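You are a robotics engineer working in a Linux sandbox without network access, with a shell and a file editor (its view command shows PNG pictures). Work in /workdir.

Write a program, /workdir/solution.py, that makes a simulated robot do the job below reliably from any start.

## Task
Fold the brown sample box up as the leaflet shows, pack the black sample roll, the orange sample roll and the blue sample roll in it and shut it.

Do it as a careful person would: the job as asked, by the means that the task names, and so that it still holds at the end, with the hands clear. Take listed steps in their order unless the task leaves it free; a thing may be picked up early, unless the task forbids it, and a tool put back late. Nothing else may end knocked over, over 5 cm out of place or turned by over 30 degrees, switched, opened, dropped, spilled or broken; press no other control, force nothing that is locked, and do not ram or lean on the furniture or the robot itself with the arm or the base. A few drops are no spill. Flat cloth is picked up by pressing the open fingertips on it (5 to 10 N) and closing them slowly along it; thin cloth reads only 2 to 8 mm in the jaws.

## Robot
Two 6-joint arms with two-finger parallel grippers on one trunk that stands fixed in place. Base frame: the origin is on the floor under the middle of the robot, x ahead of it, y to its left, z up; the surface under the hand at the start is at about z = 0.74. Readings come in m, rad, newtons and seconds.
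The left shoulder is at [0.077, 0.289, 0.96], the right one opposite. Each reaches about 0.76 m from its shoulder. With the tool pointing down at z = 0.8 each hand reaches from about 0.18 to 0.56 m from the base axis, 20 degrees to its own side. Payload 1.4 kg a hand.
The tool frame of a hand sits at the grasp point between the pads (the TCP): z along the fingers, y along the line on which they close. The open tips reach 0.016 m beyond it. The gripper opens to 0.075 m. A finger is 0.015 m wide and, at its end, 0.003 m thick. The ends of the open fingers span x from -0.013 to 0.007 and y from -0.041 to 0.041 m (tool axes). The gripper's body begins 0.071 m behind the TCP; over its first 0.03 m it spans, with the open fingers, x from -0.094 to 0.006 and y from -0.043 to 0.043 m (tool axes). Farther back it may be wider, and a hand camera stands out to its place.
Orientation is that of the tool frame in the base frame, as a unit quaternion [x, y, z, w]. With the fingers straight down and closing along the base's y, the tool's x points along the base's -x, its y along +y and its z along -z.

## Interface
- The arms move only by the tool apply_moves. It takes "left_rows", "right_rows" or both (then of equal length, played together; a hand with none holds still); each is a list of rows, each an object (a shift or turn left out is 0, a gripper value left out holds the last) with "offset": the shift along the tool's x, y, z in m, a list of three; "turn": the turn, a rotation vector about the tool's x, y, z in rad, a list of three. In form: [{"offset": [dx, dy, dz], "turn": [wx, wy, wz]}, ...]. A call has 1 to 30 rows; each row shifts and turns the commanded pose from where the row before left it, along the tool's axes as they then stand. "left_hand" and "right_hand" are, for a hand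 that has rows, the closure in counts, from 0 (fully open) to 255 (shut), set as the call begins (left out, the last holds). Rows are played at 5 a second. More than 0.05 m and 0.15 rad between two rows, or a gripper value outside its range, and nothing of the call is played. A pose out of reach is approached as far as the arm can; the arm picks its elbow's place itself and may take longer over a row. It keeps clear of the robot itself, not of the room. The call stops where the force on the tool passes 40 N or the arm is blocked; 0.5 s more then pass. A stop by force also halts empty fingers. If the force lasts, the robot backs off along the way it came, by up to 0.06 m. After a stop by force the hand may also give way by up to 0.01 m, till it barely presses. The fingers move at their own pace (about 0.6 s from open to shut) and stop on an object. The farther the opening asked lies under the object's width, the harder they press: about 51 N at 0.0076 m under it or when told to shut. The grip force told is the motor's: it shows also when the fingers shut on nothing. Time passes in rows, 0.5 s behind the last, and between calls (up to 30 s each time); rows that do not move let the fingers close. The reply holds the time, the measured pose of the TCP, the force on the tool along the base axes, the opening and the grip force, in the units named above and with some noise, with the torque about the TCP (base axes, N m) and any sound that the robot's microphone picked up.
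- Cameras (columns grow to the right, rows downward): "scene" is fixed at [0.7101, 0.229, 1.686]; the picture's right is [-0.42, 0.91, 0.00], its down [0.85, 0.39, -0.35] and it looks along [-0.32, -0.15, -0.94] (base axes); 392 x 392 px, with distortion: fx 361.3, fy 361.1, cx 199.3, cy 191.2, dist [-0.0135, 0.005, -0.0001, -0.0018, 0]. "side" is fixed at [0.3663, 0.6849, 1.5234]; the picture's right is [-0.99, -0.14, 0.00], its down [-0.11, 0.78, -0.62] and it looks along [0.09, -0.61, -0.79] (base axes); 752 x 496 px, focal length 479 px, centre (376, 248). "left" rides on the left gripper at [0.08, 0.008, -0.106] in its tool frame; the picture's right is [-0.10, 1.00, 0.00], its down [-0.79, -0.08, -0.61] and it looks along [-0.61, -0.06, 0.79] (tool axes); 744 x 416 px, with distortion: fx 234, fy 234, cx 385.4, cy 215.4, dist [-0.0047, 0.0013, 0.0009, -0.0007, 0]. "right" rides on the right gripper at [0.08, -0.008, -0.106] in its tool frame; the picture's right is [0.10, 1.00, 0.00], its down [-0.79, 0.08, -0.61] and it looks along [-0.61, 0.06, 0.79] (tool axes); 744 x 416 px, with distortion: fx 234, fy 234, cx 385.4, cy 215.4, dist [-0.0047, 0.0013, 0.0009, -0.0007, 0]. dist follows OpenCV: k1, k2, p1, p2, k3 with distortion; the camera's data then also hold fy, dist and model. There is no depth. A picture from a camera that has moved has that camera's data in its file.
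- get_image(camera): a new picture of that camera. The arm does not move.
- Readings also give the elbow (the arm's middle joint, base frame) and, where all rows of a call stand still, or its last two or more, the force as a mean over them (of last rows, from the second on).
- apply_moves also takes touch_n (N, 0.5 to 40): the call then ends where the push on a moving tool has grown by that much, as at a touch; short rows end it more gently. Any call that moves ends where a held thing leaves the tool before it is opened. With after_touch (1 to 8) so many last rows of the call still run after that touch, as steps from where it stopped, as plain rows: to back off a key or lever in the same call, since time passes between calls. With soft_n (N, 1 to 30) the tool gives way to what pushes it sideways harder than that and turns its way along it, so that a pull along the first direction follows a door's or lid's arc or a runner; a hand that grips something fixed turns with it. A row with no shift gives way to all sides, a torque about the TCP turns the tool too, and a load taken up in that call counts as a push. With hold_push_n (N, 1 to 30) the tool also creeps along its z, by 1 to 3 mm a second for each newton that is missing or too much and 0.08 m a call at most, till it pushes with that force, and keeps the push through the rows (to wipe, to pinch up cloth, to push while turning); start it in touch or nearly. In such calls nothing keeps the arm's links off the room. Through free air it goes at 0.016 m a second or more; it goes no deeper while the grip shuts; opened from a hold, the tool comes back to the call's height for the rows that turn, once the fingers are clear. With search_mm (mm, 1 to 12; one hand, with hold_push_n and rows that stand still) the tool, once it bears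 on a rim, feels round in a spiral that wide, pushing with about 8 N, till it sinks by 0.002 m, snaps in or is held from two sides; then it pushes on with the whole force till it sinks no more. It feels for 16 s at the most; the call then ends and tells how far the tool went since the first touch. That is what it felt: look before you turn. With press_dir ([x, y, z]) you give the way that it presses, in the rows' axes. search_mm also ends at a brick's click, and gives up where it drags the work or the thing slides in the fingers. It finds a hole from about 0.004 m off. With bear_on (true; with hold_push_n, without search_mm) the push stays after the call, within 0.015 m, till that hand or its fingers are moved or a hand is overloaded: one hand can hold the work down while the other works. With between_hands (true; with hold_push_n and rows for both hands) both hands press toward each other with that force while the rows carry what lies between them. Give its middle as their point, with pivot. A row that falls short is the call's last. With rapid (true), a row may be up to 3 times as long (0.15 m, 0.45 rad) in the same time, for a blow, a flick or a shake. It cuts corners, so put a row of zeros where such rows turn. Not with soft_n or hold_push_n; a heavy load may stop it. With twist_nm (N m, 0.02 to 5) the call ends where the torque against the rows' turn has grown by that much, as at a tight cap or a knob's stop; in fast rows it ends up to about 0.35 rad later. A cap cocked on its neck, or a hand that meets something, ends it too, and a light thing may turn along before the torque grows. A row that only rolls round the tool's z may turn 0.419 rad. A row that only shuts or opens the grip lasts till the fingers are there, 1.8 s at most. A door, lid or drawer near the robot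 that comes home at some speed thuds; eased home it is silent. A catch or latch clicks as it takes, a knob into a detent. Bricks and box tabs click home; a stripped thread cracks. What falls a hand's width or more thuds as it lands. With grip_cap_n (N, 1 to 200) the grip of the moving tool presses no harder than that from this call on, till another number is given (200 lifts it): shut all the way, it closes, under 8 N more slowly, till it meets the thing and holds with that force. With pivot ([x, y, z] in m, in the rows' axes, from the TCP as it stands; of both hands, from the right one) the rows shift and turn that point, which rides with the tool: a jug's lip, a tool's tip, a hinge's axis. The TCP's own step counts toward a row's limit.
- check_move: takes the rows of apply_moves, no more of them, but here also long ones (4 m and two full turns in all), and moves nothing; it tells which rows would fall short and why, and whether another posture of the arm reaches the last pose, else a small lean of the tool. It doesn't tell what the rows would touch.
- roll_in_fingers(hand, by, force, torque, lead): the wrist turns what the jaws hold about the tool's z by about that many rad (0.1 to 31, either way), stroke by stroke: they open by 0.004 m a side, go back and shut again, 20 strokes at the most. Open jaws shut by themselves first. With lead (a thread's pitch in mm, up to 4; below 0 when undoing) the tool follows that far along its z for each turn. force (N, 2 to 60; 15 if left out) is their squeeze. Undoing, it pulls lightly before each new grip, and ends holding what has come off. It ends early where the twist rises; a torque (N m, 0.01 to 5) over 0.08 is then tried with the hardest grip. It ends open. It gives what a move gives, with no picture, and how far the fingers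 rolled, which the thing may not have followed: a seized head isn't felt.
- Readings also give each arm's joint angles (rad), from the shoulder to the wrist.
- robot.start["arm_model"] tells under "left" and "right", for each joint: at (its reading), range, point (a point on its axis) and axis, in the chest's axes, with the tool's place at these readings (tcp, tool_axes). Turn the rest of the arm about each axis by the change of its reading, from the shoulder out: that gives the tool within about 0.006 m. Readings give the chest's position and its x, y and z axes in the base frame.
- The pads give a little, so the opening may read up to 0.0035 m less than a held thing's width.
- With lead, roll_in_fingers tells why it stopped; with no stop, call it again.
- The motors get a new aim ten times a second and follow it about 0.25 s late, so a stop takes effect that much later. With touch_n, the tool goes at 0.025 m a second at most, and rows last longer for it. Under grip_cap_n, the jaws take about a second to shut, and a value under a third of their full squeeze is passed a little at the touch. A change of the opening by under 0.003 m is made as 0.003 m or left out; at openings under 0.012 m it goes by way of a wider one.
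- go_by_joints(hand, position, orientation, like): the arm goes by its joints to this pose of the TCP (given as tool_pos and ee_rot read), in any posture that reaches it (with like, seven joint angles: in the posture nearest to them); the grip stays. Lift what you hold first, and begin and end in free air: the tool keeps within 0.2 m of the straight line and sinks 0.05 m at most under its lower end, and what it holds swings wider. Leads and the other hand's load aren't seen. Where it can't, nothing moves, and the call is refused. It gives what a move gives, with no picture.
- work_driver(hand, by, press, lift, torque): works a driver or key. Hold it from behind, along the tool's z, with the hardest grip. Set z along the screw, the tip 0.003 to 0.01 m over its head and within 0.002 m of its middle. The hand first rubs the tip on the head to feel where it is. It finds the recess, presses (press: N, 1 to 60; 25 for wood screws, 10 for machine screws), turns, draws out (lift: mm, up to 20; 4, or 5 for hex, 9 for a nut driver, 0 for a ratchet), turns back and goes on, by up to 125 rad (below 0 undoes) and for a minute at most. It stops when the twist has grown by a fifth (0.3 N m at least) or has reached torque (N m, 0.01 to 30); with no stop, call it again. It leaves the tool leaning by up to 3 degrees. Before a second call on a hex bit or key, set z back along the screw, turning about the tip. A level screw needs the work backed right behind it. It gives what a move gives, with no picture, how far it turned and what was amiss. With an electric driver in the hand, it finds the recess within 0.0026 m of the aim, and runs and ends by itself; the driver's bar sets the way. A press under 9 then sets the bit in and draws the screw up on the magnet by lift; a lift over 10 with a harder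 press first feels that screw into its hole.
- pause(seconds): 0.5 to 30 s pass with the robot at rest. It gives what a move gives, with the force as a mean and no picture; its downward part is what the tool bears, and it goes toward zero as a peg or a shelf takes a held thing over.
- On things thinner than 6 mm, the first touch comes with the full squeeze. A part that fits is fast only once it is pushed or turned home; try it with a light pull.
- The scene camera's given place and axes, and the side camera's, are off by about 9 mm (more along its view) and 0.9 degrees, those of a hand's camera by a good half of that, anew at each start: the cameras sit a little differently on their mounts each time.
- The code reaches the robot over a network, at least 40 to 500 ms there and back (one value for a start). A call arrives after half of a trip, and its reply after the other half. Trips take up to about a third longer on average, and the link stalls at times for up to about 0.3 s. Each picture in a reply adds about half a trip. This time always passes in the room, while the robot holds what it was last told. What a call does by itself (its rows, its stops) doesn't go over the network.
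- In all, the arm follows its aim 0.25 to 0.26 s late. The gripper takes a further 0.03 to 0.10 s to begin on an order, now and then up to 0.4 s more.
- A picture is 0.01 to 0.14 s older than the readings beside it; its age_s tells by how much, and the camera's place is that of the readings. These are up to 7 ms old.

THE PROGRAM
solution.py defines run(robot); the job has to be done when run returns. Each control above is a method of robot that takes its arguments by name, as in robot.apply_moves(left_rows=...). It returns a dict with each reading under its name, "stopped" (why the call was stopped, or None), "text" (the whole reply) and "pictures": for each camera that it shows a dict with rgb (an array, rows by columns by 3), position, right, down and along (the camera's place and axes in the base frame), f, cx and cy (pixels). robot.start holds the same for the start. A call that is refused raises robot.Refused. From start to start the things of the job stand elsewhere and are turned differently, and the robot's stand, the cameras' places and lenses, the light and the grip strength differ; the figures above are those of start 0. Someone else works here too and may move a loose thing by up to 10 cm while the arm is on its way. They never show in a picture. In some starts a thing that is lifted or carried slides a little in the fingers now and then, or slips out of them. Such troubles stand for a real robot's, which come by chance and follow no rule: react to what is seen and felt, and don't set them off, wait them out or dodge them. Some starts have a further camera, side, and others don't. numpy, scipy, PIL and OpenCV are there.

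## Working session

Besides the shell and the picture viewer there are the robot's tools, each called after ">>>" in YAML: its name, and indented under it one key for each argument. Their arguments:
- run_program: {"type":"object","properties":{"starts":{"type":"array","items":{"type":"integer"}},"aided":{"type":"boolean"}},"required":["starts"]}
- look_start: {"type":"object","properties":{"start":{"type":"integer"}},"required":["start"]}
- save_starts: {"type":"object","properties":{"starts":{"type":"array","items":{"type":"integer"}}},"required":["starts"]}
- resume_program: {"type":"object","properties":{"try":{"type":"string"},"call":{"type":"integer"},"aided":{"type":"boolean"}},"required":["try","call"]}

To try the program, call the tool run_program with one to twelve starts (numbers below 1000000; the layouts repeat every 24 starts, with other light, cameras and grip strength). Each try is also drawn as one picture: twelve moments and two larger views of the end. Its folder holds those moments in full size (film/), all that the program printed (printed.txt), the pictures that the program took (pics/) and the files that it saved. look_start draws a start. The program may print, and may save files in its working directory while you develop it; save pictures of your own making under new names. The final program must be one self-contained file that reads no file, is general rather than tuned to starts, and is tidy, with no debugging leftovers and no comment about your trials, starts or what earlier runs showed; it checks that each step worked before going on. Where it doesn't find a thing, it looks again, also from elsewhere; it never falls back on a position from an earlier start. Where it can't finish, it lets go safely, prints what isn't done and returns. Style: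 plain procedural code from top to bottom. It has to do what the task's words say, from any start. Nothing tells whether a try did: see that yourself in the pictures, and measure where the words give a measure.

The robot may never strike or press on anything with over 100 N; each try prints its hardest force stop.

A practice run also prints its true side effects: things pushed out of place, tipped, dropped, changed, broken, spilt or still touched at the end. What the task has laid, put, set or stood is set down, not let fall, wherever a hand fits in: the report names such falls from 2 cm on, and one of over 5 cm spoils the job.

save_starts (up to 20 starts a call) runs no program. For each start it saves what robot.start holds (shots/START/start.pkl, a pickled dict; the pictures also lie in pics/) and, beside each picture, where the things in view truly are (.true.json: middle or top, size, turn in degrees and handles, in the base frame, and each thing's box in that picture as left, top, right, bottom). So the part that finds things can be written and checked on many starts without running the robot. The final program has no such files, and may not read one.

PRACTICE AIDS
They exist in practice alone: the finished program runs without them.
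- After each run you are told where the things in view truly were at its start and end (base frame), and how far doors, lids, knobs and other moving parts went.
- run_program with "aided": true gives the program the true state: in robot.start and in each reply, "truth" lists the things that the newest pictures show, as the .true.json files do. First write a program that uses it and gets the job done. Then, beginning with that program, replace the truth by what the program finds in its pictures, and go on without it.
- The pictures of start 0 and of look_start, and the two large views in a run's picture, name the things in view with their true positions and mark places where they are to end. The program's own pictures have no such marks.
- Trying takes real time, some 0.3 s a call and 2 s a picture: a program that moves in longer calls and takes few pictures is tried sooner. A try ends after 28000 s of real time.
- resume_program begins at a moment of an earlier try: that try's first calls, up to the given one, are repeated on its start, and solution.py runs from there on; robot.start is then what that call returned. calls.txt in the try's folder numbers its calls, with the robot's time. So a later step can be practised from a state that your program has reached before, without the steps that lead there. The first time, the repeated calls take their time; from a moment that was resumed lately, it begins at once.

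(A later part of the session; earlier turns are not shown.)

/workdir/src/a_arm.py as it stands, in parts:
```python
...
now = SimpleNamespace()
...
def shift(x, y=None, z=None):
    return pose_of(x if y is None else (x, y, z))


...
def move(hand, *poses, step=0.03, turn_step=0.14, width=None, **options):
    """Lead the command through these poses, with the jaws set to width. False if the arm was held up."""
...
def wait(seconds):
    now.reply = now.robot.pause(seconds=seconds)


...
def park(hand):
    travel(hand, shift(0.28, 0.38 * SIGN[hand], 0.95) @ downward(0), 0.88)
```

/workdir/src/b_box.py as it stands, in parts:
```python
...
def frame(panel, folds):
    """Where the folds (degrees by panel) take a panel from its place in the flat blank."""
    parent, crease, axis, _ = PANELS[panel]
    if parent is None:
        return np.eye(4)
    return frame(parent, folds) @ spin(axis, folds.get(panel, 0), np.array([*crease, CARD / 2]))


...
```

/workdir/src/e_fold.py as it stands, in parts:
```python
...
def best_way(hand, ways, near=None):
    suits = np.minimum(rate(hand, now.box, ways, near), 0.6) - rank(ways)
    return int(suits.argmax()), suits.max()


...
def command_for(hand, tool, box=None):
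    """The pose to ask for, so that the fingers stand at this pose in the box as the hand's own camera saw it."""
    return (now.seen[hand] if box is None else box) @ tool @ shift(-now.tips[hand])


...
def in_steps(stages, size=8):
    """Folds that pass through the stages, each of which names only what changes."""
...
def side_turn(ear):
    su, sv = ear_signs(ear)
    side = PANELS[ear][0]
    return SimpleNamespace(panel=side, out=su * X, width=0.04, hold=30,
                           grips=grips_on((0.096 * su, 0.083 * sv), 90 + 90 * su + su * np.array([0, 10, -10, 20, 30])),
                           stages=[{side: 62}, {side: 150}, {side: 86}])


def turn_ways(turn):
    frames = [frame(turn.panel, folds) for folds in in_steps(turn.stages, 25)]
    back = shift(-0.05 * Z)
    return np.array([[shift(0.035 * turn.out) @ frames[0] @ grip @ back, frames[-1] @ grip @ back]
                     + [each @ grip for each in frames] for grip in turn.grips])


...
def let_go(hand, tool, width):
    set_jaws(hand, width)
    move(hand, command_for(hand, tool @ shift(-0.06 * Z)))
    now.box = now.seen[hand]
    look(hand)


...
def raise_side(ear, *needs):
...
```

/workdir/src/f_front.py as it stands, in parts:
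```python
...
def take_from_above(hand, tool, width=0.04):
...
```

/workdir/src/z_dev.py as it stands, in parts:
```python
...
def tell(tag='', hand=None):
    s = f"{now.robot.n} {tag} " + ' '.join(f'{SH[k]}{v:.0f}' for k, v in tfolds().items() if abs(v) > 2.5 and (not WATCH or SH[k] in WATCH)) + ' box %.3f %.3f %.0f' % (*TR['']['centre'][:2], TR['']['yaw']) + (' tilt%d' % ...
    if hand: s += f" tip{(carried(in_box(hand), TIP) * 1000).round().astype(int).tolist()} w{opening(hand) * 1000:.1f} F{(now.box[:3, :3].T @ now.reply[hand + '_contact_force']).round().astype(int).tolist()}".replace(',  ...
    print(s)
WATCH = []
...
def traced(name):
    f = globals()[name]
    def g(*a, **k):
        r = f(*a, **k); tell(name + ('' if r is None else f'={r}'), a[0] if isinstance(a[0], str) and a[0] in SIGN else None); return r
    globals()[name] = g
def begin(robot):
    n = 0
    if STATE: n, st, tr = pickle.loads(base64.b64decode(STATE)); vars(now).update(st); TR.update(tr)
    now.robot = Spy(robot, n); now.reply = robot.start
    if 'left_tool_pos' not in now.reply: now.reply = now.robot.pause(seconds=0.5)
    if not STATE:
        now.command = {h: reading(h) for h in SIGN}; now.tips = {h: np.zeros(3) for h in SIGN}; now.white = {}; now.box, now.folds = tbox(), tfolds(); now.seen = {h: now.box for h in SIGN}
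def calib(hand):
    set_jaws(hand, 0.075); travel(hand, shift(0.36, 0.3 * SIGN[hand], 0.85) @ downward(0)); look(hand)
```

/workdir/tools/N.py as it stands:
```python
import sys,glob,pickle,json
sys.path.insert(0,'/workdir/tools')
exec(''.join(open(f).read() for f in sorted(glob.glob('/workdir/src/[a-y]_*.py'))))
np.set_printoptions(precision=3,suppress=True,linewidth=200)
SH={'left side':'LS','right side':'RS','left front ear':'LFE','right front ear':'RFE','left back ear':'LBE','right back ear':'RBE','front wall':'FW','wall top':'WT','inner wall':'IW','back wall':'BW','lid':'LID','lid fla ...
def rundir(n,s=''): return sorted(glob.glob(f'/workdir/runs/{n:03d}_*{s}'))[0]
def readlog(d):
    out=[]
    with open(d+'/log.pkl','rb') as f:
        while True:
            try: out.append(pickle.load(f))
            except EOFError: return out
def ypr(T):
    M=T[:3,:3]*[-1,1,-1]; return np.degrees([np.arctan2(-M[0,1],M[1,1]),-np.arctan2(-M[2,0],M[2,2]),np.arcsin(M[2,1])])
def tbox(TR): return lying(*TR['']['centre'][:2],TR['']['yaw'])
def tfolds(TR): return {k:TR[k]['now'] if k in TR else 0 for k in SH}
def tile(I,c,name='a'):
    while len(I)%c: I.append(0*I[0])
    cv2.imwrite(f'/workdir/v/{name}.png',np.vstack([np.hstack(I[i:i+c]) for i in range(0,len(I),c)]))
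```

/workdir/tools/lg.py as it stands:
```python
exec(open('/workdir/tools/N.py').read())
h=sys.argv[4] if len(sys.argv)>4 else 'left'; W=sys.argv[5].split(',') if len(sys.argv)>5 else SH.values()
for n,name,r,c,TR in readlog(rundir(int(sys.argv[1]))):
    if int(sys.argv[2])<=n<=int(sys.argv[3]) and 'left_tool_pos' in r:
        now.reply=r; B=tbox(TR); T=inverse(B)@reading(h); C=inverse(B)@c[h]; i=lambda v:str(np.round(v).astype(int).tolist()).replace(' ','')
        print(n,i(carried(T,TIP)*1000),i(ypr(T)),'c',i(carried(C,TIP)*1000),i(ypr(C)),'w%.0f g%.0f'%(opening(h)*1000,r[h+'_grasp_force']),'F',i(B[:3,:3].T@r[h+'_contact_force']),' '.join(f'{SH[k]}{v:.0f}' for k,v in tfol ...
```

View /workdir/start0/pics/000_side.png

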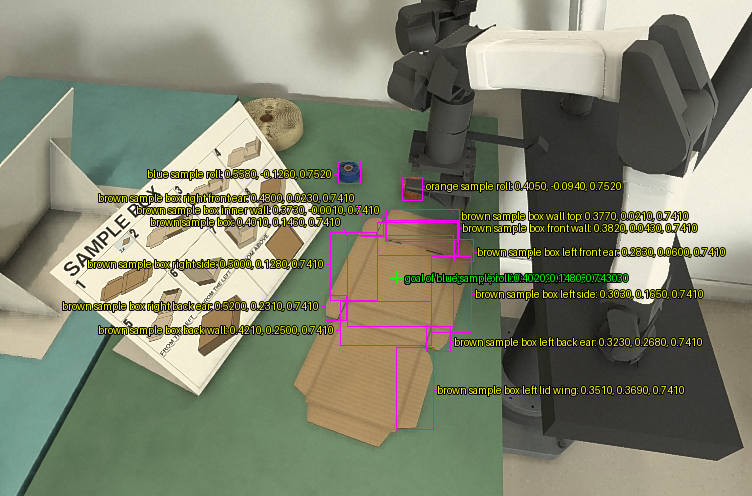

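```bash
cd /workdir; ls runs/056_start16 runs/056_start16/film | head -50; cat runs/056_start16/printed.txt | cut -c1-200 | head -120
```

```text
runs/056_start16:
calls.txt
film
film.png
log.pkl
pics
printed.txt
solution.py
state_bw.pkl
state_flap.pkl
state_lw.pkl
state_pinched.pkl
state_rw.pkl
state_tipped.pkl

runs/056_start16/film:
00_571s.png
01_602s.png
02_634s.png
03_676s.png
04_712s.png
05_750s.png
06_802s.png
07_864s.png
08_926s.png
09_975s.png
10_1026s.png
11_1071s.png
tip 6 0.5399545752241338
393   tip LBE71 RBE66 BW8 box 0.387 0.166 -6 tilt9 tip[72,55,24] w2.0 F[3,0,4]
394   tip LBE71 RBE67 BW13 LID6 box 0.387 0.170 -6 tilt19 tip[72,61,34] w2.0 F[2,-1,4]
395   tip LBE71 RBE67 BW14 LID15 box 0.388 0.177 -6 tilt28 tip[73,67,44] w2.0 F[2,0,7]
396   tip LBE71 RBE68 BW14 LID24 box 0.389 0.187 -6 tilt38 tip[73,75,53] w2.0 F[1,0,11]
397   tip LBE72 RBE69 BW15 LID34 box 0.391 0.200 -5 tilt49 tip[73,82,60] w2.0 F[-3,0,11]
398   tip LBE72 RBE70 BW16 LID43 box 0.393 0.216 -5 tilt59 tip[73,92,67] w2.0 F[-3,0,13]
399   tip LBE72 RBE71 BW17 LID53 box 0.397 0.233 -3 tilt70 tip[73,103,71] w2.0 F[-6,2,16]
402 carry_for LBE79 RBE80 BW27 LID17 box 0.384 0.160 -6 tilt2 tip[67,51,25] w2.0 F[-2,1,0]
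405 let_go LBE78 RBE80 BW25 LID20 box 0.384 0.161 -6 tip[84,33,75] w40.0 F[-5,3,-2]
406 MARK tipped LBE78 RBE80 BW25 LID20 box 0.384 0.161 -6
front hold 2 0.5781818181818181
416 hold_front=[[-1.     0.     0.    -0.04 ]
 [ 0.     1.     0.    -0.083]
 [-0.     0.    -1.     0.034]
 [ 0.     0.     0.     1.   ]] LBE78 RBE80 BW25 LID20 box 0.384 0.163 -6 tip[-37,-84,16] w8.7 F[-1,4,11]
swing 2 0.5519999999999999
420    LBE74 RBE80 BW25 LID23 box 0.385 0.162 -6 tip[-4,264,142] w0.0 F[1,2,0]
421    LBE74 RBE80 BW25 LID23 box 0.385 0.162 -6 tip[-9,241,136] w0.0 F[2,2,0]
422    LBE74 RBE80 BW25 LID23 box 0.385 0.162 -6 tip[-1,214,168] w0.0 F[3,4,0]
423    LBE74 RBE80 BW25 LID23 box 0.385 0.162 -6 tip[-3,180,187] w0.0 F[2,4,1]
424    LBE74 RBE80 BW25 LID23 box 0.385 0.162 -6 tip[-2,149,199] w0.0 F[3,4,0]
425    LBE74 RBE80 BW25 LID23 box 0.385 0.162 -6 tip[-1,115,207] w0.0 F[-1,-1,-1]
426    LBE74 RBE80 BW18 LID23 box 0.385 0.162 -6 tip[0,77,210] w0.0 F[2,2,1]
427    LBE74 RBE80 BW18 LID23 box 0.385 0.162 -6 tip[-2,44,202] w0.0 F[3,1,1]
430 raise_back_wall LBE75 RBE80 BW19 LID22 box 0.385 0.162 -6 tip[-12,183,234] w0.0 F[-3,-2,-3]
431 MARK bw LBE75 RBE80 BW19 LID22 box 0.385 0.162 -6
433 carry_for LBE75 RBE80 BW19 LID22 box 0.404 0.046 28 tilt1 tip[-32,-88,30] w8.7 F[0,0,-3]
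wing 29 0.5005714285714286
443   taken LBE74 RBE80 BW20 LID22 box 0.401 0.041 29 tip[90,215,109] w0.0 F[0,0,1]
444    LBE74 RBE80 BW20 LID22 box 0.401 0.041 29 tip[71,194,134] w0.0 F[1,-1,-1]
445    LBE74 RBE80 BW20 LID22 box 0.401 0.041 29 tip[65,182,147] w0.0 F[-2,1,-2]
446    LBE74 RBE80 BW20 LID22 box 0.401 0.041 29 tip[57,183,147] w0.0 F[-1,2,-1]
447    LBE74 RBE80 BW20 LID22 box 0.401 0.041 29 tip[52,189,145] w0.0 F[2,-4,1]
448   held LBE74 RBE80 BW20 LID22 box 0.401 0.041 29 tip[52,190,144] w0.0 F[0,-1,0]
452 fold_in_air LBE74 RBE80 BW18 LID22 box 0.401 0.041 29 tip[69,228,161] w29.9 F[0,0,-2]
453 MARK rw LBE74 RBE80 BW18 LID22 box 0.401 0.041 29
455 carry_for LBE74 RBE80 BW18 LID22 box 0.490 0.024 13 tilt2 tip[-31,-84,38] w8.7 F[-10,0,0]
wing 28 0.504
465   taken LBE74 RBE80 BW19 LID22 box 0.484 0.020 13 tilt1 tip[-94,215,112] w0.0 F[-1,0,-1]
466    LBE75 RBE80 BW19 LID22 box 0.484 0.020 13 tilt1 tip[-94,215,120] w0.0 F[-2,1,-2]
467    LBE75 RBE80 BW19 LID22 box 0.484 0.020 13 tilt1 tip[-86,214,119] w0.0 F[-4,1,-1]
468    LBE75 RBE80 BW19 LID22 box 0.484 0.020 13 tilt1 tip[-80,214,117] w0.0 F[-5,1,-1]
469    LBE75 RBE80 BW19 LID22 box 0.484 0.020 13 tilt1 tip[-74,219,113] w0.0 F[0,0,-1]
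473   held LBE75 RBE80 BW19 LID22 box 0.485 0.020 13 tilt1 tip[-73,219,112] w0.0 F[0,-1,0]
477 fold_in_air LBE75 RBE80 BW19 LID22 box 0.485 0.020 13 tilt1 tip[-90,230,160] w29.9 F[-2,-1,-1]
478 MARK lw LBE75 RBE80 BW19 LID22 box 0.485 0.020 13 tilt1
480 carry_for LBE75 RBE80 BW19 LID22 box 0.477 0.018 8 tilt1 tip[-32,-87,32] w8.7 F[9,2,-1]
flap 3 0.5810526315789474
490   taken LBE75 RBE80 BW19 LID23 FL13 box 0.475 0.017 8 tilt1 tip[0,251,132] w2.0 F[0,0,0]
491    LBE75 RBE80 BW19 LID24 FL48 box 0.473 0.018 9 tilt1 tip[-5,247,128] w2.0 F[-1,1,0]
492    LBE75 RBE80 BW19 LID20 FL74 box 0.473 0.018 9 tilt1 tip[-8,254,111] w2.0 F[-1,1,0]
493    LBE75 RBE80 BW19 LID18 FL98 box 0.473 0.018 8 tip[-10,261,94] w2.0 F[-2,2,0]
494    LBE75 RBE80 BW19 LID18 FL120 box 0.474 0.017 8 tip[-12,269,76] w2.0 F[-3,3,2]
495   held LBE75 RBE80 BW19 LID18 FL120 box 0.474 0.017 8 tip[-12,269,76] w2.0 F[0,2,1]
499 fold_in_air LBE75 RBE80 BW19 LID22 FL70 box 0.474 0.017 8 tilt1 tip[-13,209,190] w29.9 F[-2,1,-2]
499 MARK flap LBE75 RBE80 BW19 LID22 FL70 box 0.474 0.017 8 tilt1
pinch 9 0.5018181818181818
505   near LBE72 RBE80 BW19 LID22 FL80 box 0.474 0.017 8 tip[-3,248,136] w26.1 F[-3,-1,-1]
506   raised LBE72 RBE80 BW16 LID21 FL71 box 0.474 0.017 8 tip[-10,128,207] w26.1 F[-5,3,-2]
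507   down LBE72 RBE80 BW16 LID21 FL71 box 0.474 0.017 8 tip[-2,127,191] w26.1 F[3,-1,1]
508   down LBE72 RBE80 BW16 LID21 FL71 box 0.474 0.017 8 tip[1,125,185] w26.1 F[2,-2,3]
509   down LBE72 RBE80 BW16 LID21 FL71 box 0.474 0.017 8 tip[0,121,173] w26.1 F[-2,2,0]
510   down LBE72 RBE80 BW16 LID21 FL71 box 0.474 0.017 8 tip[0,121,173] w26.1 F[-1,1,0]
511   shut LBE72 RBE80 BW16 LID21 FL71 box 0.474 0.017 8 tip[-10,125,178] w0.0 F[-1,0,-1]
515 pinch_flap LBE72 RBE80 BW16 LID21 FL71 box 0.474 0.017 8 tip[-8,280,153] w26.1 F[-4,-3,0]
516 MARK pinched LBE72 RBE80 BW16 LID21 FL71 box 0.474 0.017 8
```

```bash
cd /workdir
cat > exp/h1.py <<'E'
def run(robot):
    begin(robot); WATCH[:]=['RS','RBE']; ear='right back ear'; side='right side'
    for secs in (30,90,180):
        t=side_turn(ear); t.stages=[{side:80},{side:125},{side:90}]
        i,s=best_way('left',turn_ways(t)); print('way',i,s); grip=t.grips[i]
        tools=[shift(0.002*Z)@frame(side,f)@grip for f in in_steps(t.stages)]; top=len(in_steps(t.stages[:-1]))
        take_from_above('left',tools[0]); tell('taken','left')
        move('left',*[command_for('left',x) for x in tools[1:top]]); tell('top','left')
        for k in range(secs//30): wait(30); tell('  %s'%np.round(now.reply['left_moment'],2))
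        move('left',*[command_for('left',x) for x in tools[top:]]); let_go('left',tools[-1],.04); tell('rest after %d'%secs); wait(30); tell('  later')
E
./mk h1 46 rs; ls -lt --time-style=full-iso runs/056_start16 | head -20; tail -3 runs/056_start16/calls.txt
```

```text
resume 046_start16 96
total 2076
drwxr-xr-x 2 agent agent    4096 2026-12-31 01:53:15.518078610 +0000 film
-rw-r--r-- 1 agent agent    5856 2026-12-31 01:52:26.579482374 +0000 state_pinched.pkl
-rw-r--r-- 1 agent agent    5106 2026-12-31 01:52:26.578076545 +0000 printed.txt
-rw-r--r-- 1 agent agent  849737 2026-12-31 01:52:26.574076545 +0000 log.pkl
drwxr-xr-x 2 agent agent    4096 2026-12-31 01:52:17.933463220 +0000 pics
-rw-r--r-- 1 agent agent    5878 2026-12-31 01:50:42.378072150 +0000 state_flap.pkl
-rw-r--r-- 1 agent agent    5878 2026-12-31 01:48:09.199848902 +0000 state_lw.pkl
-rw-r--r-- 1 agent agent    5841 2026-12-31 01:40:55.357776104 +0000 state_rw.pkl
-rw-r--r-- 1 agent agent    5878 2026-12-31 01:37:56.114623629 +0000 state_bw.pkl
-rw-r--r-- 1 agent agent    5745 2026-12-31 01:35:00.752545721 +0000 state_tipped.pkl
-rw-r--r-- 1 agent agent   72001 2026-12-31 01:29:53.019848943 +0000 solution.py
-rw-r--r-- 1 agent agent   11938 1970-01-01 00:00:00.000000000 +0000 calls.txt
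-rw-r--r-- 1 agent agent 1117942 1970-01-01 00:00:00.000000000 +0000 film.png
514 1067.9 s apply_moves
515 1068.1 s get_image
516 1070.9 s apply_moves
```

```bash
cd /workdir; for d in runs/*; do a=$(stat -c %Y $d/solution.py); b=$(stat -c %Y $d/printed.txt); echo "$(basename $d) $(date -d @$a +%H:%M:%S) real $((b-a)) sim $(head -2 $d/calls.txt | tail -1 | cut -c1-14) .. $(tail -1 $d/calls.txt | cut -c1-16) pics $(ls $d/pics | grep -c png)"; done; nproc; free -g
```

```text
003_start3 13:09:12 real 1 sim  ..  pics 4
004_start3 13:10:21 real 4 sim 2 1.5 s get_im .. 6 4.1 s get_imag pics 7
005_start3 13:13:19 real 0 sim 2 1.3 s get_im .. 12 6.8 s get_ima pics 10
006_start3 13:37:52 real 34 sim 2 1.1 s get_im .. 35 25.9 s get_im pics 13
007_start16 13:42:28 real 1 sim  ..  pics 4
008_start16 13:43:08 real 73 sim 2 2.8 s go_by_ .. 39 57.0 s get_im pics 10
009_start16 13:46:02 real 81 sim 2 2.8 s go_by_ .. 31 50.1 s get_im pics 8
010_start16 13:48:30 real 92 sim 2 2.8 s go_by_ .. 33 53.9 s get_im pics 8
011_start16 13:50:47 real 82 sim 2 2.8 s go_by_ .. 31 50.3 s get_im pics 8
012_start16 13:53:02 real 2 sim 1 1.5 s go_by_ .. 1 1.5 s go_by_jo pics 4
013_start16 13:53:56 real 115 sim 2 2.8 s go_by_ .. 41 66.4 s get_im pics 5
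014_start16 13:57:10 real 102 sim 2 2.7 s go_by_ .. 41 53.4 s get_im pics 5
015_start14 14:00:01 real 57 sim 2 2.9 s go_by_ .. 20 35.5 s get_im pics 6
016_start14 14:01:59 real 63 sim 2 3.0 s go_by_ .. 23 38.6 s get_im pics 7
017_start14 14:05:13 real 69 sim 2 3.0 s go_by_ .. 25 45.5 s get_im pics 6
018_start14 14:07:25 real 89 sim 2 3.0 s go_by_ .. 25 46.4 s get_im pics 6
019_start16 14:15:58 real 90 sim 2 2.3 s go_by_ .. 45 60.0 s get_im pics 19
020_start16 14:18:14 real 118 sim 2 2.3 s go_by_ .. 47 68.5 s get_im pics 16
021_start16 14:21:00 real 89 sim 2 2.3 s go_by_ .. 22 49.5 s apply_ pics 7
022_start16 14:24:44 real 27 sim 2 1.9 s go_by_ .. 11 14.9 s get_im pics 8
023_start16 14:28:35 real 3 sim 2 2.1 s go_by_ .. 3 2.3 s get_imag pics 5
024_start16 14:29:11 real 129 sim 2 2.1 s go_by_ .. 32 70.8 s get_im pics 9
025_start16 14:33:57 real 191 sim 2 2.5 s go_by_ .. 85 99.2 s apply_ pics 40
026_start16 14:42:22 real 64 sim 2 2.4 s go_by_ .. 35 50.5 s apply_ pics 17
027_start16 14:44:45 real 177 sim 2 2.1 s go_by_ .. 77 180.0 s pause pics 14
028_start16 17:46:52 real 292 sim 2 2.1 s go_by_ .. 98 247.7 s pause pics 22
029_start14 17:58:02 real 76 sim 2 2.9 s go_by_ .. 44 58.8 s get_im pics 20
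030_start16 18:02:10 real 275 sim 2 2.4 s go_by_ .. 169 211.0 s appl pics 19
031_start16 18:14:49 real 214 sim 2 2.4 s go_by_ .. 105 145.3 s get_ pics 16
032_start16 18:42:46 real 31 sim 2 2.1 s go_by_ .. 15 17.9 s apply_ pics 7
033_start16 18:46:58 real 190 sim 2 2.4 s go_by_ .. 84 109.5 s get_i pics 25
034_start16 18:52:18 real 152 sim 2 2.4 s go_by_ .. 70 95.5 s apply_ pics 22
035_start16 21:31:04 real 60 sim 2 2.5 s go_by_ .. 37 50.6 s apply_ pics 13
036_start16 21:36:20 real 370 sim 2 2.5 s go_by_ .. 164 224.3 s appl pics 48
037_start16 21:50:46 real 5 sim 2 2.5 s go_by_ .. 218 32.9 s check pics 4
038_start18 22:01:11 real 179 sim 2 2.5 s go_by_ .. 69 100.7 s apply pics 24
039_start5 22:05:41 real 142 sim 2 2.1 s go_by_ .. 60 73.3 s apply_ pics 21
040_start16 22:16:09 real 550 sim 2 2.4 s go_by_ .. 182 253.9 s appl pics 55
041_start16 22:36:30 real 586 sim 2 2.4 s go_by_ .. 216 284.6 s appl pics 29
042_start16 22:57:57 real 1166 sim 2 3.1 s apply_ .. 382 509.2 s get_ pics 98
043_start16 23:21:07 real 1089 sim 2 3.1 s apply_ .. 423 572.5 s get_ pics 31
044_start16 23:41:07 real 379 sim 2 3.1 s apply_ .. 446 603.0 s get_ pics 34
045_start16 23:49:58 real 768 sim 2 3.1 s apply_ .. 354 741.9 s paus pics 13
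046_start16 00:09:56 real 1062 sim 2 3.1 s apply_ .. 367 593.4 s get_ pics 89
047_start16 00:30:41 real 880 sim 2 3.1 s apply_ .. 359 585.9 s get_ pics 7
048_start16 00:46:48 real 158 sim 2 3.1 s apply_ .. 404 633.9 s get_ pics 12
049_start16 00:51:03 real 99 sim 2 3.1 s apply_ .. 359 587.1 s get_ pics 11
050_start16 00:54:53 real 80 sim 2 3.1 s apply_ .. 354 585.9 s get_ pics 6
051_start16 00:58:13 real 89 sim 2 3.1 s apply_ .. 363 591.7 s appl pics 7
052_start16 01:01:41 real 114 sim 2 3.1 s apply_ .. 358 589.8 s appl pics 7
053_start16 01:07:23 real 119 sim 2 3.1 s apply_ .. 368 604.9 s appl pics 7
054_start16 01:12:28 real 146 sim 2 3.1 s apply_ .. 373 594.5 s get_ pics 5
055_start16 01:16:57 real 142 sim 2 3.1 s apply_ .. 381 616.7 s get_ pics 6
056_start16 01:29:53 real 1353 sim 2 3.1 s apply_ .. 516 1070.9 s app pics 19
2
               total        used        free      shared  buff/cache   available
Mem:               3           0           3           0           0           3
Swap:              0           0           0head: cannot open 'runs/003_start3/calls.txt' for reading: No such file or directory
tail: cannot open 'runs/003_start3/calls.txt' for reading: No such file or directory
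head: cannot open 'runs/007_start16/calls.txt' for reading: No such file or directory
tail: cannot open 'runs/007_start16/calls.txt' for reading: No such file or directory
```

```bash
cd /workdir; cat > exp/h1.py <<'E'
for n in ('drag_to','lift_ear','let_go'): traced(n)
_wait=wait
def wait(s):
    if s<30: return _wait(s)
    for k in range({15:1,13:3,9:5}.get(round(Y0*100),2)): _wait(30); tell('  held %s'%np.round(now.reply['left_moment'],2))
def run(robot):
    global Y0
    begin(robot); Y0=now.box[1,3]; park('right'); calib('left'); e='left front ear'
    raise_side('right back ear'); tell('rest'); _wait(15); tell('later')
E
./mk h1
```

```text
(no output)
```

>>> run_program:
  starts: [0,4,23]
  aided: true

```text
start 0: the program crashed; ended at 185 s after 124 calls; force stops 0; side effects: none; picture: runs/057_start0/film.png
truly, at the start (base frame, m): brown sample box middle [0.401, 0.146, 0.741], turned -11.0 degrees; black sample roll middle [0.392, -0.193, 0.752], turned 142.0 degrees; brown sample box inside top [0.402, 0.148, 0.743], turned -11.0 degrees; orange sample roll middle [0.405, -0.094, 0.752], turned 45.0 degrees; blue sample roll middle [0.558, -0.126, 0.752], turned 1.0 degrees; brown sample box left side middle [0.303, 0.165, 0.741], turned to 0.0 degrees (shut 90.0, open 0.0); brown sample box left front ear middle [0.283, 0.06, 0.741], turned to 0.0 degrees (shut 90.0, open 0.0); brown sample box front wall middle [0.382, 0.043, 0.741], turned to -0.0 degrees (shut 90.0, open 0.0); brown sample box wall top middle [0.377, 0.021, 0.741], turned to 0.0 degrees (shut 90.0, open 0.0); brown sample box inner wall middle [0.373, -0.001, 0.741], turned to 0.0 degrees (shut 90.0, open 0.0); brown sample box left back ear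 middle [0.323, 0.268, 0.741], turned to 0.0 degrees (shut 90.0, open 0.0); brown sample box back wall middle [0.421, 0.25, 0.741], turned to -0.0 degrees (shut 90.0, open 0.0); brown sample box right side middle [0.5, 0.128, 0.741], turned to 0.0 degrees (shut 90.0, open 0.0); brown sample box right front ear middle [0.48, 0.023, 0.741], turned to 0.0 degrees (shut 90.0, open 0.0); brown sample box right back ear middle [0.52, 0.231, 0.741], turned to 0.0 degrees (shut 90.0, open 0.0); brown sample box left lid wing middle [0.351, 0.369, 0.741], turned to 0.0 degrees (shut 90.0, open 0.0)
truly, at the end (base frame, m): brown sample box middle [0.399, 0.147, 0.742], turned 25.0 degrees; black sample roll middle [0.392, -0.193, 0.752], turned 142.0 degrees; brown sample box inside top [0.398, 0.149, 0.743], turned 25.0 degrees; orange sample roll middle [0.405, -0.094, 0.752], turned 45.0 degrees; blue sample roll middle [0.558, -0.126, 0.752], turned 1.0 degrees; brown sample box right back ear middle [0.445, 0.285, 0.745], turned to 8.6 degrees (shut 90.0, open 0.0); brown sample box back wall middle [0.354, 0.243, 0.742], turned to 0.1 degrees (shut 90.0, open 0.0); brown sample box right side middle [0.49, 0.19, 0.742], turned to -0.0 degrees (shut 90.0, open 0.0); brown sample box right lid wing middle [0.393, 0.375, 0.742], turned to -0.1 degrees (shut 90.0, open 0.0); brown sample box lid middle [0.311, 0.334, 0.742], turned to -0.1 degrees (shut 90.0, open 0.0); brown sample box left back ear middle [0.264, 0.2, 0.742], turned to 0.0 degrees (shut 90.0, open 0.0); brown sample box right front ear middle [0.535, 0.093, 0.742], turned to 0.0 degrees (shut 90.0, open 0.0); brown sample box left lid wing middle [0.228, 0.297, 0.742], turned to 0.0 degrees (shut 90.0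, open 0.0); brown sample box lid flap middle [0.271, 0.421, 0.742], turned to -0.0 degrees (shut 90.0, open 0.0); brown sample box left side middle [0.308, 0.104, 0.742], turned to 0.0 degrees (shut 90.0, open 0.0); brown sample box front wall middle [0.444, 0.052, 0.742], turned to 0.0 degrees (shut 90.0, open 0.0)
truly, parts that move: brown sample box left side turns from 90 (shut) to 0 (open) degrees: 0 at the start, 0 to 0 on the way, 0 at the end; brown sample box left front ear turns from 90 (shut) to 0 (open) degrees: 0 at the start, 0 to 0 on the way, 0 at the end; brown sample box front wall turns from 90 (shut) to 0 (open) degrees: -0 at the start, -0 to -0 on the way, 0 at the end; brown sample box wall top turns from 90 (shut) to 0 (open) degrees: 0 at the start, 0 to 0 on the way, -0 at the end; brown sample box inner wall turns from 90 (shut) to 0 (open) degrees: 0 at the start, 0 to 0 on the way, -0 at the end; brown sample box left back ear turns from 90 (shut) to 0 (open) degrees: 0 at the start, 0 to 0 on the way, 0 at the end; brown sample box back wall turns from 90 (shut) to 0 (open) degrees: -0 at the start, -0 to 0.1 on the way, 0.1 at the end; brown sample box right side turns from 90 (shut) to 0 (open) degrees: 0 at the start, -0.2 to 0.1 on the way, -0 at the end
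tips left [-2.7659 -5.6635  4.3006] 0.15429193554273937
13 drag_to  box 0.409 0.163 2 tip[105,-66,51] w54.9 F[0,0,-1]
22 drag_to  box 0.396 0.168 22 tip[93,91,50] w54.9 F[0,0,-1]
31 drag_to  box 0.390 0.158 27 tip[-108,-77,49] w54.9 F[0,0,-2]
Traceback (most recent call last):
  File "solution.py", line 1020, in run
    raise_side('right back ear'); tell('rest'); _wait(15); tell('later')
    ~~~~~~~~~~^^^^^^^^^^^^^^^^^^
  File "solution.py", line 615, in raise_side
    lift_ear(hand, ear)
    ~~~~~~~~^^^^^^^^^^^
  File "solution.py", line 1001, in g
    r = f(*a, **k); tell(name + ('' if r is None else f'={r}'), a[0] if isinstance(a[0], str) and a[0] in SIGN else None); return r
  File "solution.py", line 502, in lift_ear
    raise Stuck(f'the {ear} does not come up')
<run_path>.Stuck: the right back ear does not come up

start 4: the program crashed; ended at 60 s after 49 calls; force stops 0; side effects: none; picture: runs/057_start4/film.png
truly, at the start (base frame, m): brown sample box middle [0.405, 0.128, 0.741], turned 8.0 degrees; black sample roll middle [0.38, -0.342, 0.752], turned -37.0 degrees; brown sample box inside top [0.405, 0.13, 0.743], turned 8.0 degrees; orange sample roll middle [0.26, -0.105, 0.752], turned -5.0 degrees; blue sample roll middle [0.448, -0.202, 0.752], turned 49.0 degrees; brown sample box left side middle [0.305, 0.114, 0.741], turned to 0.0 degrees (shut 90.0, open 0.0); brown sample box left front ear middle [0.321, 0.008, 0.741], turned to 0.0 degrees (shut 90.0, open 0.0); brown sample box left back ear middle [0.291, 0.218, 0.741], turned to 0.0 degrees (shut 90.0, open 0.0); brown sample box front wall middle [0.42, 0.023, 0.741], turned to -0.0 degrees (shut 90.0, open 0.0); brown sample box wall top middle [0.423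, 0.001, 0.741], turned to 0.0 degrees (shut 90.0, open 0.0); brown sample box inner wall middle [0.426, -0.021, 0.741], turned to 0.0 degrees (shut 90.0, open 0.0); brown sample box back wall middle [0.39, 0.233, 0.741], turned to -0.0 degrees (shut 90.0, open 0.0); brown sample box left lid wing middle [0.285, 0.322, 0.741], turned to 0.0 degrees (shut 90.0, open 0.0); brown sample box right side middle [0.505, 0.142, 0.741], turned to 0.0 degrees (shut 90.0, open 0.0); brown sample box right front ear middle [0.52, 0.037, 0.741], turned to 0.0 degrees (shut 90.0, open 0.0); brown sample box lid middle [0.376, 0.332, 0.741], turned to 0.0 degrees (shut 90.0, open 0.0)
truly, at the end (base frame, m): brown sample box middle [0.408, 0.121, 0.742], turned 21.0 degrees; black sample roll middle [0.38, -0.342, 0.752], turned -37.0 degrees; brown sample box inside top [0.408, 0.122, 0.743], turned 21.0 degrees; orange sample roll middle [0.26, -0.105, 0.752], turned -5.0 degrees; blue sample roll middle [0.448, -0.202, 0.752], turned 49.0 degrees; brown sample box left front ear middle [0.353, -0.015, 0.742], turned to 0.0 degrees (shut 90.0, open 0.0); brown sample box left side middle [0.314, 0.085, 0.742], turned to -0.0 degrees (shut 90.0, open 0.0); brown sample box front wall middle [0.446, 0.022, 0.742], turned to 0.0 degrees (shut 90.0, open 0.0); brown sample box wall top middle [0.454, 0.001, 0.742], turned to -0.0 degrees (shut 90.0, open 0.0); brown sample box inner wall middle [0.462, -0.019, 0.742], turned to -0.0 degrees (shut 90.0, open 0.0); brown sample box left back ear middle [0.277, 0.183, 0.742], turned to 0.0 degrees (shut 90.0, open 0.0); brown sample box right front ear middle [0.54, 0.057, 0.742], turned to 0.0 degrees (shut 90.0, open 0.0); brown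 sample box back wall middle [0.37, 0.22, 0.742], turned to -0.0 degrees (shut 90.0, open 0.0); brown sample box right side middle [0.502, 0.157, 0.742], turned to 0.0 degrees (shut 90.0, open 0.0); brown sample box right back ear middle [0.464, 0.255, 0.742], turned to 0.0 degrees (shut 90.0, open 0.0); brown sample box left lid wing middle [0.248, 0.283, 0.742], turned to 0.0 degrees (shut 90.0, open 0.0)
truly, parts that move: brown sample box left side turns from 90 (shut) to 0 (open) degrees: 0 at the start, 0 to 0 on the way, -0 at the end; brown sample box left front ear turns from 90 (shut) to 0 (open) degrees: 0 at the start, 0 to 0 on the way, 0 at the end; brown sample box left back ear turns from 90 (shut) to 0 (open) degrees: 0 at the start, 0 to 0 on the way, 0 at the end; brown sample box front wall turns from 90 (shut) to 0 (open) degrees: -0 at the start, -0 to -0 on the way, 0 at the end; brown sample box wall top turns from 90 (shut) to 0 (open) degrees: 0 at the start, 0 to 0 on the way, -0 at the end; brown sample box inner wall turns from 90 (shut) to 0 (open) degrees: 0 at the start, 0 to 0 on the way, -0 at the end; brown sample box back wall turns from 90 (shut) to 0 (open) degrees: -0 at the start, -0 to -0 on the way, -0 at the end; brown sample box left lid wing turns from 90 (shut) to 0 (open) degrees: 0 at the start, 0 to 0 on the way, 0 at the end
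tips left [-2.9591 -2.9885  7.7301] 0.38000645847394193
13 drag_to  box 0.409 0.121 21 tip[-105,-79,50] w55.0 F[0,0,-1]
22 drag_to  box 0.409 0.121 21 tip[-108,-73,50] w55.0 F[1,0,-3]
31 drag_to  box 0.409 0.121 21 tip[-107,-74,50] w55.0 F[-2,5,-1]
40 drag_to  box 0.408 0.121 21 tip[-107,-74,50] w55.0 F[-1,2,-1]
49 drag_to  box 0.408 0.121 21 tip[-105,-75,51] w55.0 F[1,-2,-2]
Traceback (most recent call last):
  File "solution.py", line 1020, in run
    raise_side('right back ear'); tell('rest'); _wait(15); tell('later')
    ~~~~~~~~~~^^^^^^^^^^^^^^^^^^
  File "solution.py", line 613, in raise_side
    drag_for((hand, ear_lift_ways(ear)), (hand, turn_ways(ear_turn(ear))))
    ~~~~~~~~^^^^^^^^^^^^^^^^^^^^^^^^^^^^^^^^^^^^^^^^^^^^^^^^^^^^^^^^^^^^^^
  File "solution.py", line 455, in drag_for
    raise Stuck('I cannot slide the blank to where I can fold it')
<run_path>.Stuck: I cannot slide the blank to where I can fold it

start 23: the program crashed; ended at 157 s after 114 calls; force stops 0; side effects: none; picture: runs/057_start23/film.png
truly, at the start (base frame, m): brown sample box middle [0.423, 0.093, 0.741], turned 11.0 degrees; black sample roll middle [0.576, -0.22, 0.752], turned 167.0 degrees; brown sample box inside top [0.422, 0.094, 0.743], turned 11.0 degrees; orange sample roll middle [0.312, -0.102, 0.752], turned -48.0 degrees; blue sample roll middle [0.411, -0.192, 0.752], turned 87.0 degrees; brown sample box left side middle [0.324, 0.073, 0.741], turned to 0.0 degrees (shut 90.0, open 0.0); brown sample box left back ear middle [0.304, 0.175, 0.741], turned to 0.0 degrees (shut 90.0, open 0.0); brown sample box left front ear middle [0.346, -0.032, 0.741], turned to 0.0 degrees (shut 90.0, open 0.0); brown sample box back wall middle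 [0.402, 0.196, 0.741], turned to -0.0 degrees (shut 90.0, open 0.0); brown sample box front wall middle [0.444, -0.011, 0.741], turned to -0.0 degrees (shut 90.0, open 0.0); brown sample box left lid wing middle [0.292, 0.279, 0.741], turned to 0.0 degrees (shut 90.0, open 0.0); brown sample box wall top middle [0.448, -0.033, 0.741], turned to 0.0 degrees (shut 90.0, open 0.0); brown sample box inner wall middle [0.453, -0.055, 0.741], turned to 0.0 degrees (shut 90.0, open 0.0); brown sample box lid middle [0.382, 0.295, 0.741], turned to 0.0 degrees (shut 90.0, open 0.0); brown sample box right side middle [0.521, 0.113, 0.741], turned to 0.0 degrees (shut 90.0, open 0.0); brown sample box right back ear middle [0.5, 0.215, 0.741], turned to 0.0 degrees (shut 90.0, open 0.0)
truly, at the end (base frame, m): brown sample box middle [0.409, 0.057, 0.742], turned 16.0 degrees; black sample roll middle [0.576, -0.22, 0.752], turned 167.0 degrees; brown sample box inside top [0.408, 0.058, 0.743], turned 16.0 degrees; orange sample roll middle [0.311, -0.104, 0.752], turned -47.0 degrees; blue sample roll middle [0.411, -0.192, 0.752], turned 87.0 degrees; brown sample box right back ear middle [0.476, 0.185, 0.748], turned to 16.1 degrees (shut 90.0, open 0.0); brown sample box right side middle [0.506, 0.085, 0.742], turned to -0.0 degrees (shut 90.0, open 0.0); brown sample box back wall middle [0.38, 0.158, 0.742], turned to 0.0 degrees (shut 90.0, open 0.0); brown sample box right lid wing middle [0.439, 0.283, 0.742], turned to -0.0 degrees (shut 90.0, open 0.0); brown sample box lid middle [0.352, 0.255, 0.742], turned to -0.0 degrees (shut 90.0, open 0.0); leaflet middle [0.712, 0.196, 0.873], turned -79.0 degrees; brown sample box right front ear middle [0.535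, -0.018, 0.742], turned to 0.0 degrees (shut 90.0, open 0.0); brown sample box left back ear middle [0.283, 0.13, 0.742], turned to 0.0 degrees (shut 90.0, open 0.0); brown sample box left lid wing middle [0.263, 0.232, 0.742], turned to -0.0 degrees (shut 90.0, open 0.0); brown sample box front wall middle [0.438, -0.045, 0.742], turned to -0.0 degrees (shut 90.0, open 0.0); brown sample box lid flap middle [0.325, 0.347, 0.742], turned to -0.0 degrees (shut 90.0, open 0.0)
truly, parts that move: brown sample box left side turns from 90 (shut) to 0 (open) degrees: 0 at the start, 0 to 0 on the way, -0 at the end; brown sample box left back ear turns from 90 (shut) to 0 (open) degrees: 0 at the start, 0 to 0 on the way, 0 at the end; brown sample box left front ear turns from 90 (shut) to 0 (open) degrees: 0 at the start, 0 to 0 on the way, 0 at the end; brown sample box back wall turns from 90 (shut) to 0 (open) degrees: -0 at the start, -0 to 0.1 on the way, 0 at the end; brown sample box front wall turns from 90 (shut) to 0 (open) degrees: -0 at the start, -0 to -0 on the way, -0 at the end; brown sample box left lid wing turns from 90 (shut) to 0 (open) degrees: 0 at the start, 0 to 0 on the way, -0 at the end; brown sample box wall top turns from 90 (shut) to 0 (open) degrees: 0 at the start, 0 to 0 on the way, -0 at the end; brown sample box inner wall turns from 90 (shut) to 0 (open) degrees: 0 at the start, 0 to 0 on the way, -0 at the end
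tips left [ 0.1811 -0.7292 -3.0385] 0.33395667835117593
13 drag_to  box 0.398 0.076 19 tip[-104,-76,48] w55.1 F[1,1,-1]
22 drag_to  box 0.396 0.076 20 tip[-103,-76,49] w55.1 F[-1,1,-1]
Traceback (most recent call last):
  File "solution.py", line 1020, in run
    raise_side('right back ear'); tell('rest'); _wait(15); tell('later')
    ~~~~~~~~~~^^^^^^^^^^^^^^^^^^
  File "solution.py", line 615, in raise_side
    lift_ear(hand, ear)
    ~~~~~~~~^^^^^^^^^^^
  File "solution.py", line 1001, in g
    r = f(*a, **k); tell(name + ('' if r is None else f'={r}'), a[0] if isinstance(a[0], str) and a[0] in SIGN else None); return r
  File "solution.py", line 502, in lift_ear
    raise Stuck(f'the {ear} does not come up')
<run_path>.Stuck: the right back ear does not come up
```

```bash
cd /workdir; for d in runs/05[7-9]*; do echo $d $(stat -c %y $d/solution.py $d/log.pkl $d/printed.txt | cut -c12-19) $(tail -1 $d/calls.txt); done
```

```text
runs/057_start0 01:57:24 02:02:11 02:02:12 124 184.5 s get_image
runs/057_start23 01:57:24 02:01:25 02:01:25 114 156.6 s get_image
runs/057_start4 01:57:23 01:58:50 01:58:51 49 60.2 s get_image
```

```bash
cd /workdir; sed -i 's/readlog(rundir(int(sys.argv\[1\])))/readlog(rundir(int(sys.argv[1].split(":")[0]),"start"+sys.argv[1].split(":")[1] if ":" in sys.argv[1] else ""))/' tools/lg.py; python3 tools/lg.py 57:0 32 72 left RBE,RS; echo; python3 tools/lg.py 57:23 23 64 left RBE,RS
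```

```text
32 [-108,-75,50] [3,-3,1] c [-108,-76,54] [3,-3,1] w64 g0 F [0,-1,-1]  e1.00 
33 [96,112,55] [0,0,-2] c [98,109,56] [0,0,-3] w64 g0 F [-1,0,-1]  e1.00 
35 [97,107,13] [0,-1,-2] c [100,103,12] [0,-1,-3] w64 g0 F [-1,0,2]  e1.00 
37 [96,111,2] [0,-3,0] c [88,118,-32] [0,-4,1] w64 g0 F [-1,-1,16]  e1.00 
38 [95,110,1] [0,-3,-1] c [88,118,-32] [0,-4,1] w36 g4 F [0,1,16]  e1.00 
40 [94,107,4] [0,-3,7] c [94,88,-30] [1,-1,4] w34 g0 F [-4,6,15]  e1.00 
41 [94,90,2] [0,-2,15] c [99,70,-34] [2,0,11] w0 g0 F [-5,5,15]  e1.00 
42 [95,112,10] [0,-2,19] c [100,75,-34] [2,0,11] w49 g0 F [0,5,17]  e1.00 
43 [97,116,67] [0,-2,19] c [95,112,70] [0,-2,19] w50 g0 F [0,1,-2]  e0.96 
45 [95,115,67] [0,-2,19] c [95,112,70] [0,-2,19] w64 g0 F [-1,0,0]  e0.96 
46 [100,109,58] [0,0,-3] c [98,109,56] [0,0,-3] w64 g0 F [4,-3,0]  e1.00 
48 [100,106,12] [0,-1,-2] c [100,103,12] [0,-1,-3] w64 g0 F [-1,1,0]  e1.00 
50 [99,109,2] [0,-3,0] c [87,118,-32] [0,-4,2] w64 g0 F [-1,-1,16]  e1.00 
51 [96,113,1] [1,-2,0] c [85,119,-32] [1,-4,2] w54 g4 F [0,0,17]  e1.00 
53 [98,98,3] [0,-2,6] c [97,91,-29] [1,-1,5] w31 g0 F [0,4,17]  e1.00 
54 [97,88,4] [0,-2,16] c [103,60,-35] [2,0,11] w13 g0 F [1,5,14]  e1.00 
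55 [96,105,10] [0,-2,19] c [102,65,-35] [3,0,11] w49 g0 F [1,4,18]  e1.00 
56 [97,109,68] [0,-2,20] c [96,105,70] [0,-2,19] w50 g0 F [5,-4,-1]  e0.81 
58 [96,108,68] [0,-2,20] c [96,105,70] [0,-2,19] w65 g0 F [1,0,-1]  e0.81 
59 [99,110,58] [0,0,-2] c [98,109,56] [0,0,-3] w65 g0 F [-3,1,1]  e1.00 
61 [100,105,13] [1,-1,-2] c [99,104,12] [1,-1,-3] w65 g0 F [-3,3,2]  e1.00 
63 [97,110,2] [1,-2,0] c [86,118,-32] [1,-4,2] w65 g0 F [-2,0,17]  e1.00 
64 [97,112,1] [1,-3,0] c [86,118,-32] [1,-4,2] w59 g4 F [1,-1,17]  e1.00 
66 [98,95,3] [0,-2,6] c [97,91,-30] [1,-1,5] w32 g0 F [-3,3,14]  e1.00 
67 [96,78,2] [0,-2,15] c [102,56,-36] [2,0,11] w0 g19 F [-3,3,15]  e1.00 
68 [97,101,11] [-1,-3,20] c [102,57,-36] [2,0,11] w48 g0 F [0,5,17]  e1.00 
69 [98,105,68] [-1,-3,20] c [97,101,71] [-1,-3,20] w50 g0 F [-1,1,-1]  e0.70 
71 [98,104,69] [-1,-3,20] c [97,101,71] [-1,-3,20] w65 g0 F [-1,1,0]  e0.70 
72 [98,110,54] [0,0,-2] c [98,109,56] [0,0,-3] w65 g0 F [-3,1,-1]  e1.00 

23 [-108,-88,51] [9,3,-2] c [-109,-89,54] [9,3,-2] w64 g0 F [0,-1,0]  e0.76 
24 [102,105,50] [0,0,-3] c [101,104,48] [0,0,-3] w64 g0 F [0,0,0]  e1.00 
26 [107,98,14] [3,4,-3] c [106,99,12] [3,4,-2] w64 g0 F [-2,2,1]  e1.00 
28 [103,103,-1] [3,3,-1] c [92,119,-36] [3,1,2] w64 g0 F [0,1,13]  e1.00 
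29 [102,98,-2] [3,2,-2] c [91,117,-36] [3,1,2] w52 g4 F [-1,1,14]  e1.00 
31 [102,96,2] [4,3,7] c [105,82,-35] [5,4,5] w47 g8 F [-4,6,14] RBE11 e1.00 
32 [101,93,5] [4,3,17] c [111,63,-39] [7,5,11] w47 g4 F [1,5,15] RBE23 e1.00 
33 [102,93,7] [6,4,26] c [112,60,-46] [11,7,18] w41 g7 F [-5,8,15] RBE29 e0.29 
34 [103,96,9] [6,4,25] c [111,62,-46] [11,7,18] w52 g0 F [1,2,15] RBE11 e0.29 
35 [103,98,13] [6,4,26] c [102,96,9] [6,4,25] w53 g0 F [-8,7,2] RBE11 e0.24 
37 [104,103,16] [8,6,25] c [97,103,9] [8,4,25] w65 g0 F [3,-2,2] RBE11 e0.24 
38 [98,110,53] [2,1,-3] c [96,111,48] [2,0,-3] w65 g0 F [2,-2,1] RBE11 e1.00 
40 [108,101,15] [4,4,-3] c [106,101,12] [4,4,-3] w65 g0 F [6,-2,-1] RBE11 e1.00 
42 [103,106,-1] [4,3,-1] c [89,121,-39] [4,1,3] w65 g0 F [-1,1,15] RBE11 e1.00 
43 [105,97,-1] [3,2,-2] c [92,117,-39] [3,1,3] w48 g6 F [0,0,14] RBE11 e1.00 
45 [104,93,2] [3,3,7] c [105,80,-39] [4,4,5] w47 g4 F [-1,5,16] RBE22 e1.00 
46 [104,92,5] [4,3,17] c [111,64,-42] [6,5,12] w44 g7 F [-3,5,15] RBE33 e0.63 
47 [103,98,7] [5,3,18] c [110,67,-42] [7,5,12] w55 g0 F [2,3,16] RBE12 e0.63 
48 [104,99,62] [5,3,18] c [104,98,67] [5,3,18] w56 g0 F [-6,5,-1] RBE12 e0.25 
50 [105,97,66] [5,3,18] c [104,98,67] [5,3,18] w64 g0 F [-2,1,0] RBE12 e0.25 
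51 [99,104,45] [0,-1,-2] c [101,104,48] [0,0,-3] w64 g0 F [3,-1,0] RBE12 e1.00 
53 [107,101,14] [4,4,-3] c [106,101,12] [4,4,-2] w64 g0 F [-2,0,1] RBE12 e1.00 
55 [103,105,-1] [4,3,-1] c [90,121,-39] [4,1,2] w64 g0 F [-1,1,15] RBE12 e1.00 
56 [104,97,-2] [3,2,-2] c [92,117,-39] [3,1,2] w48 g7 F [1,0,14] RBE12 e1.00 
58 [103,93,2] [3,3,7] c [105,79,-39] [4,4,5] w48 g4 F [-2,7,18] RBE23 e1.00 
59 [103,91,5] [4,3,17] c [110,64,-42] [6,5,12] w44 g6 F [-2,6,15] RBE34 e0.65 
60 [102,97,7] [5,3,18] c [110,67,-42] [7,5,12] w56 g0 F [0,3,16] RBE13 e0.65 
61 [104,98,65] [5,3,18] c [102,97,67] [5,3,18] w56 g0 F [-7,5,0] RBE13 e0.26 
63 [103,98,65] [5,3,19] c [102,97,67] [5,3,18] w64 g0 F [-1,1,0] RBE13 e0.26 
64 [99,105,46] [0,-1,-2] c [101,104,48] [0,0,-3] w64 g0 F [2,-1,-1] RBE13 e1.00 
```

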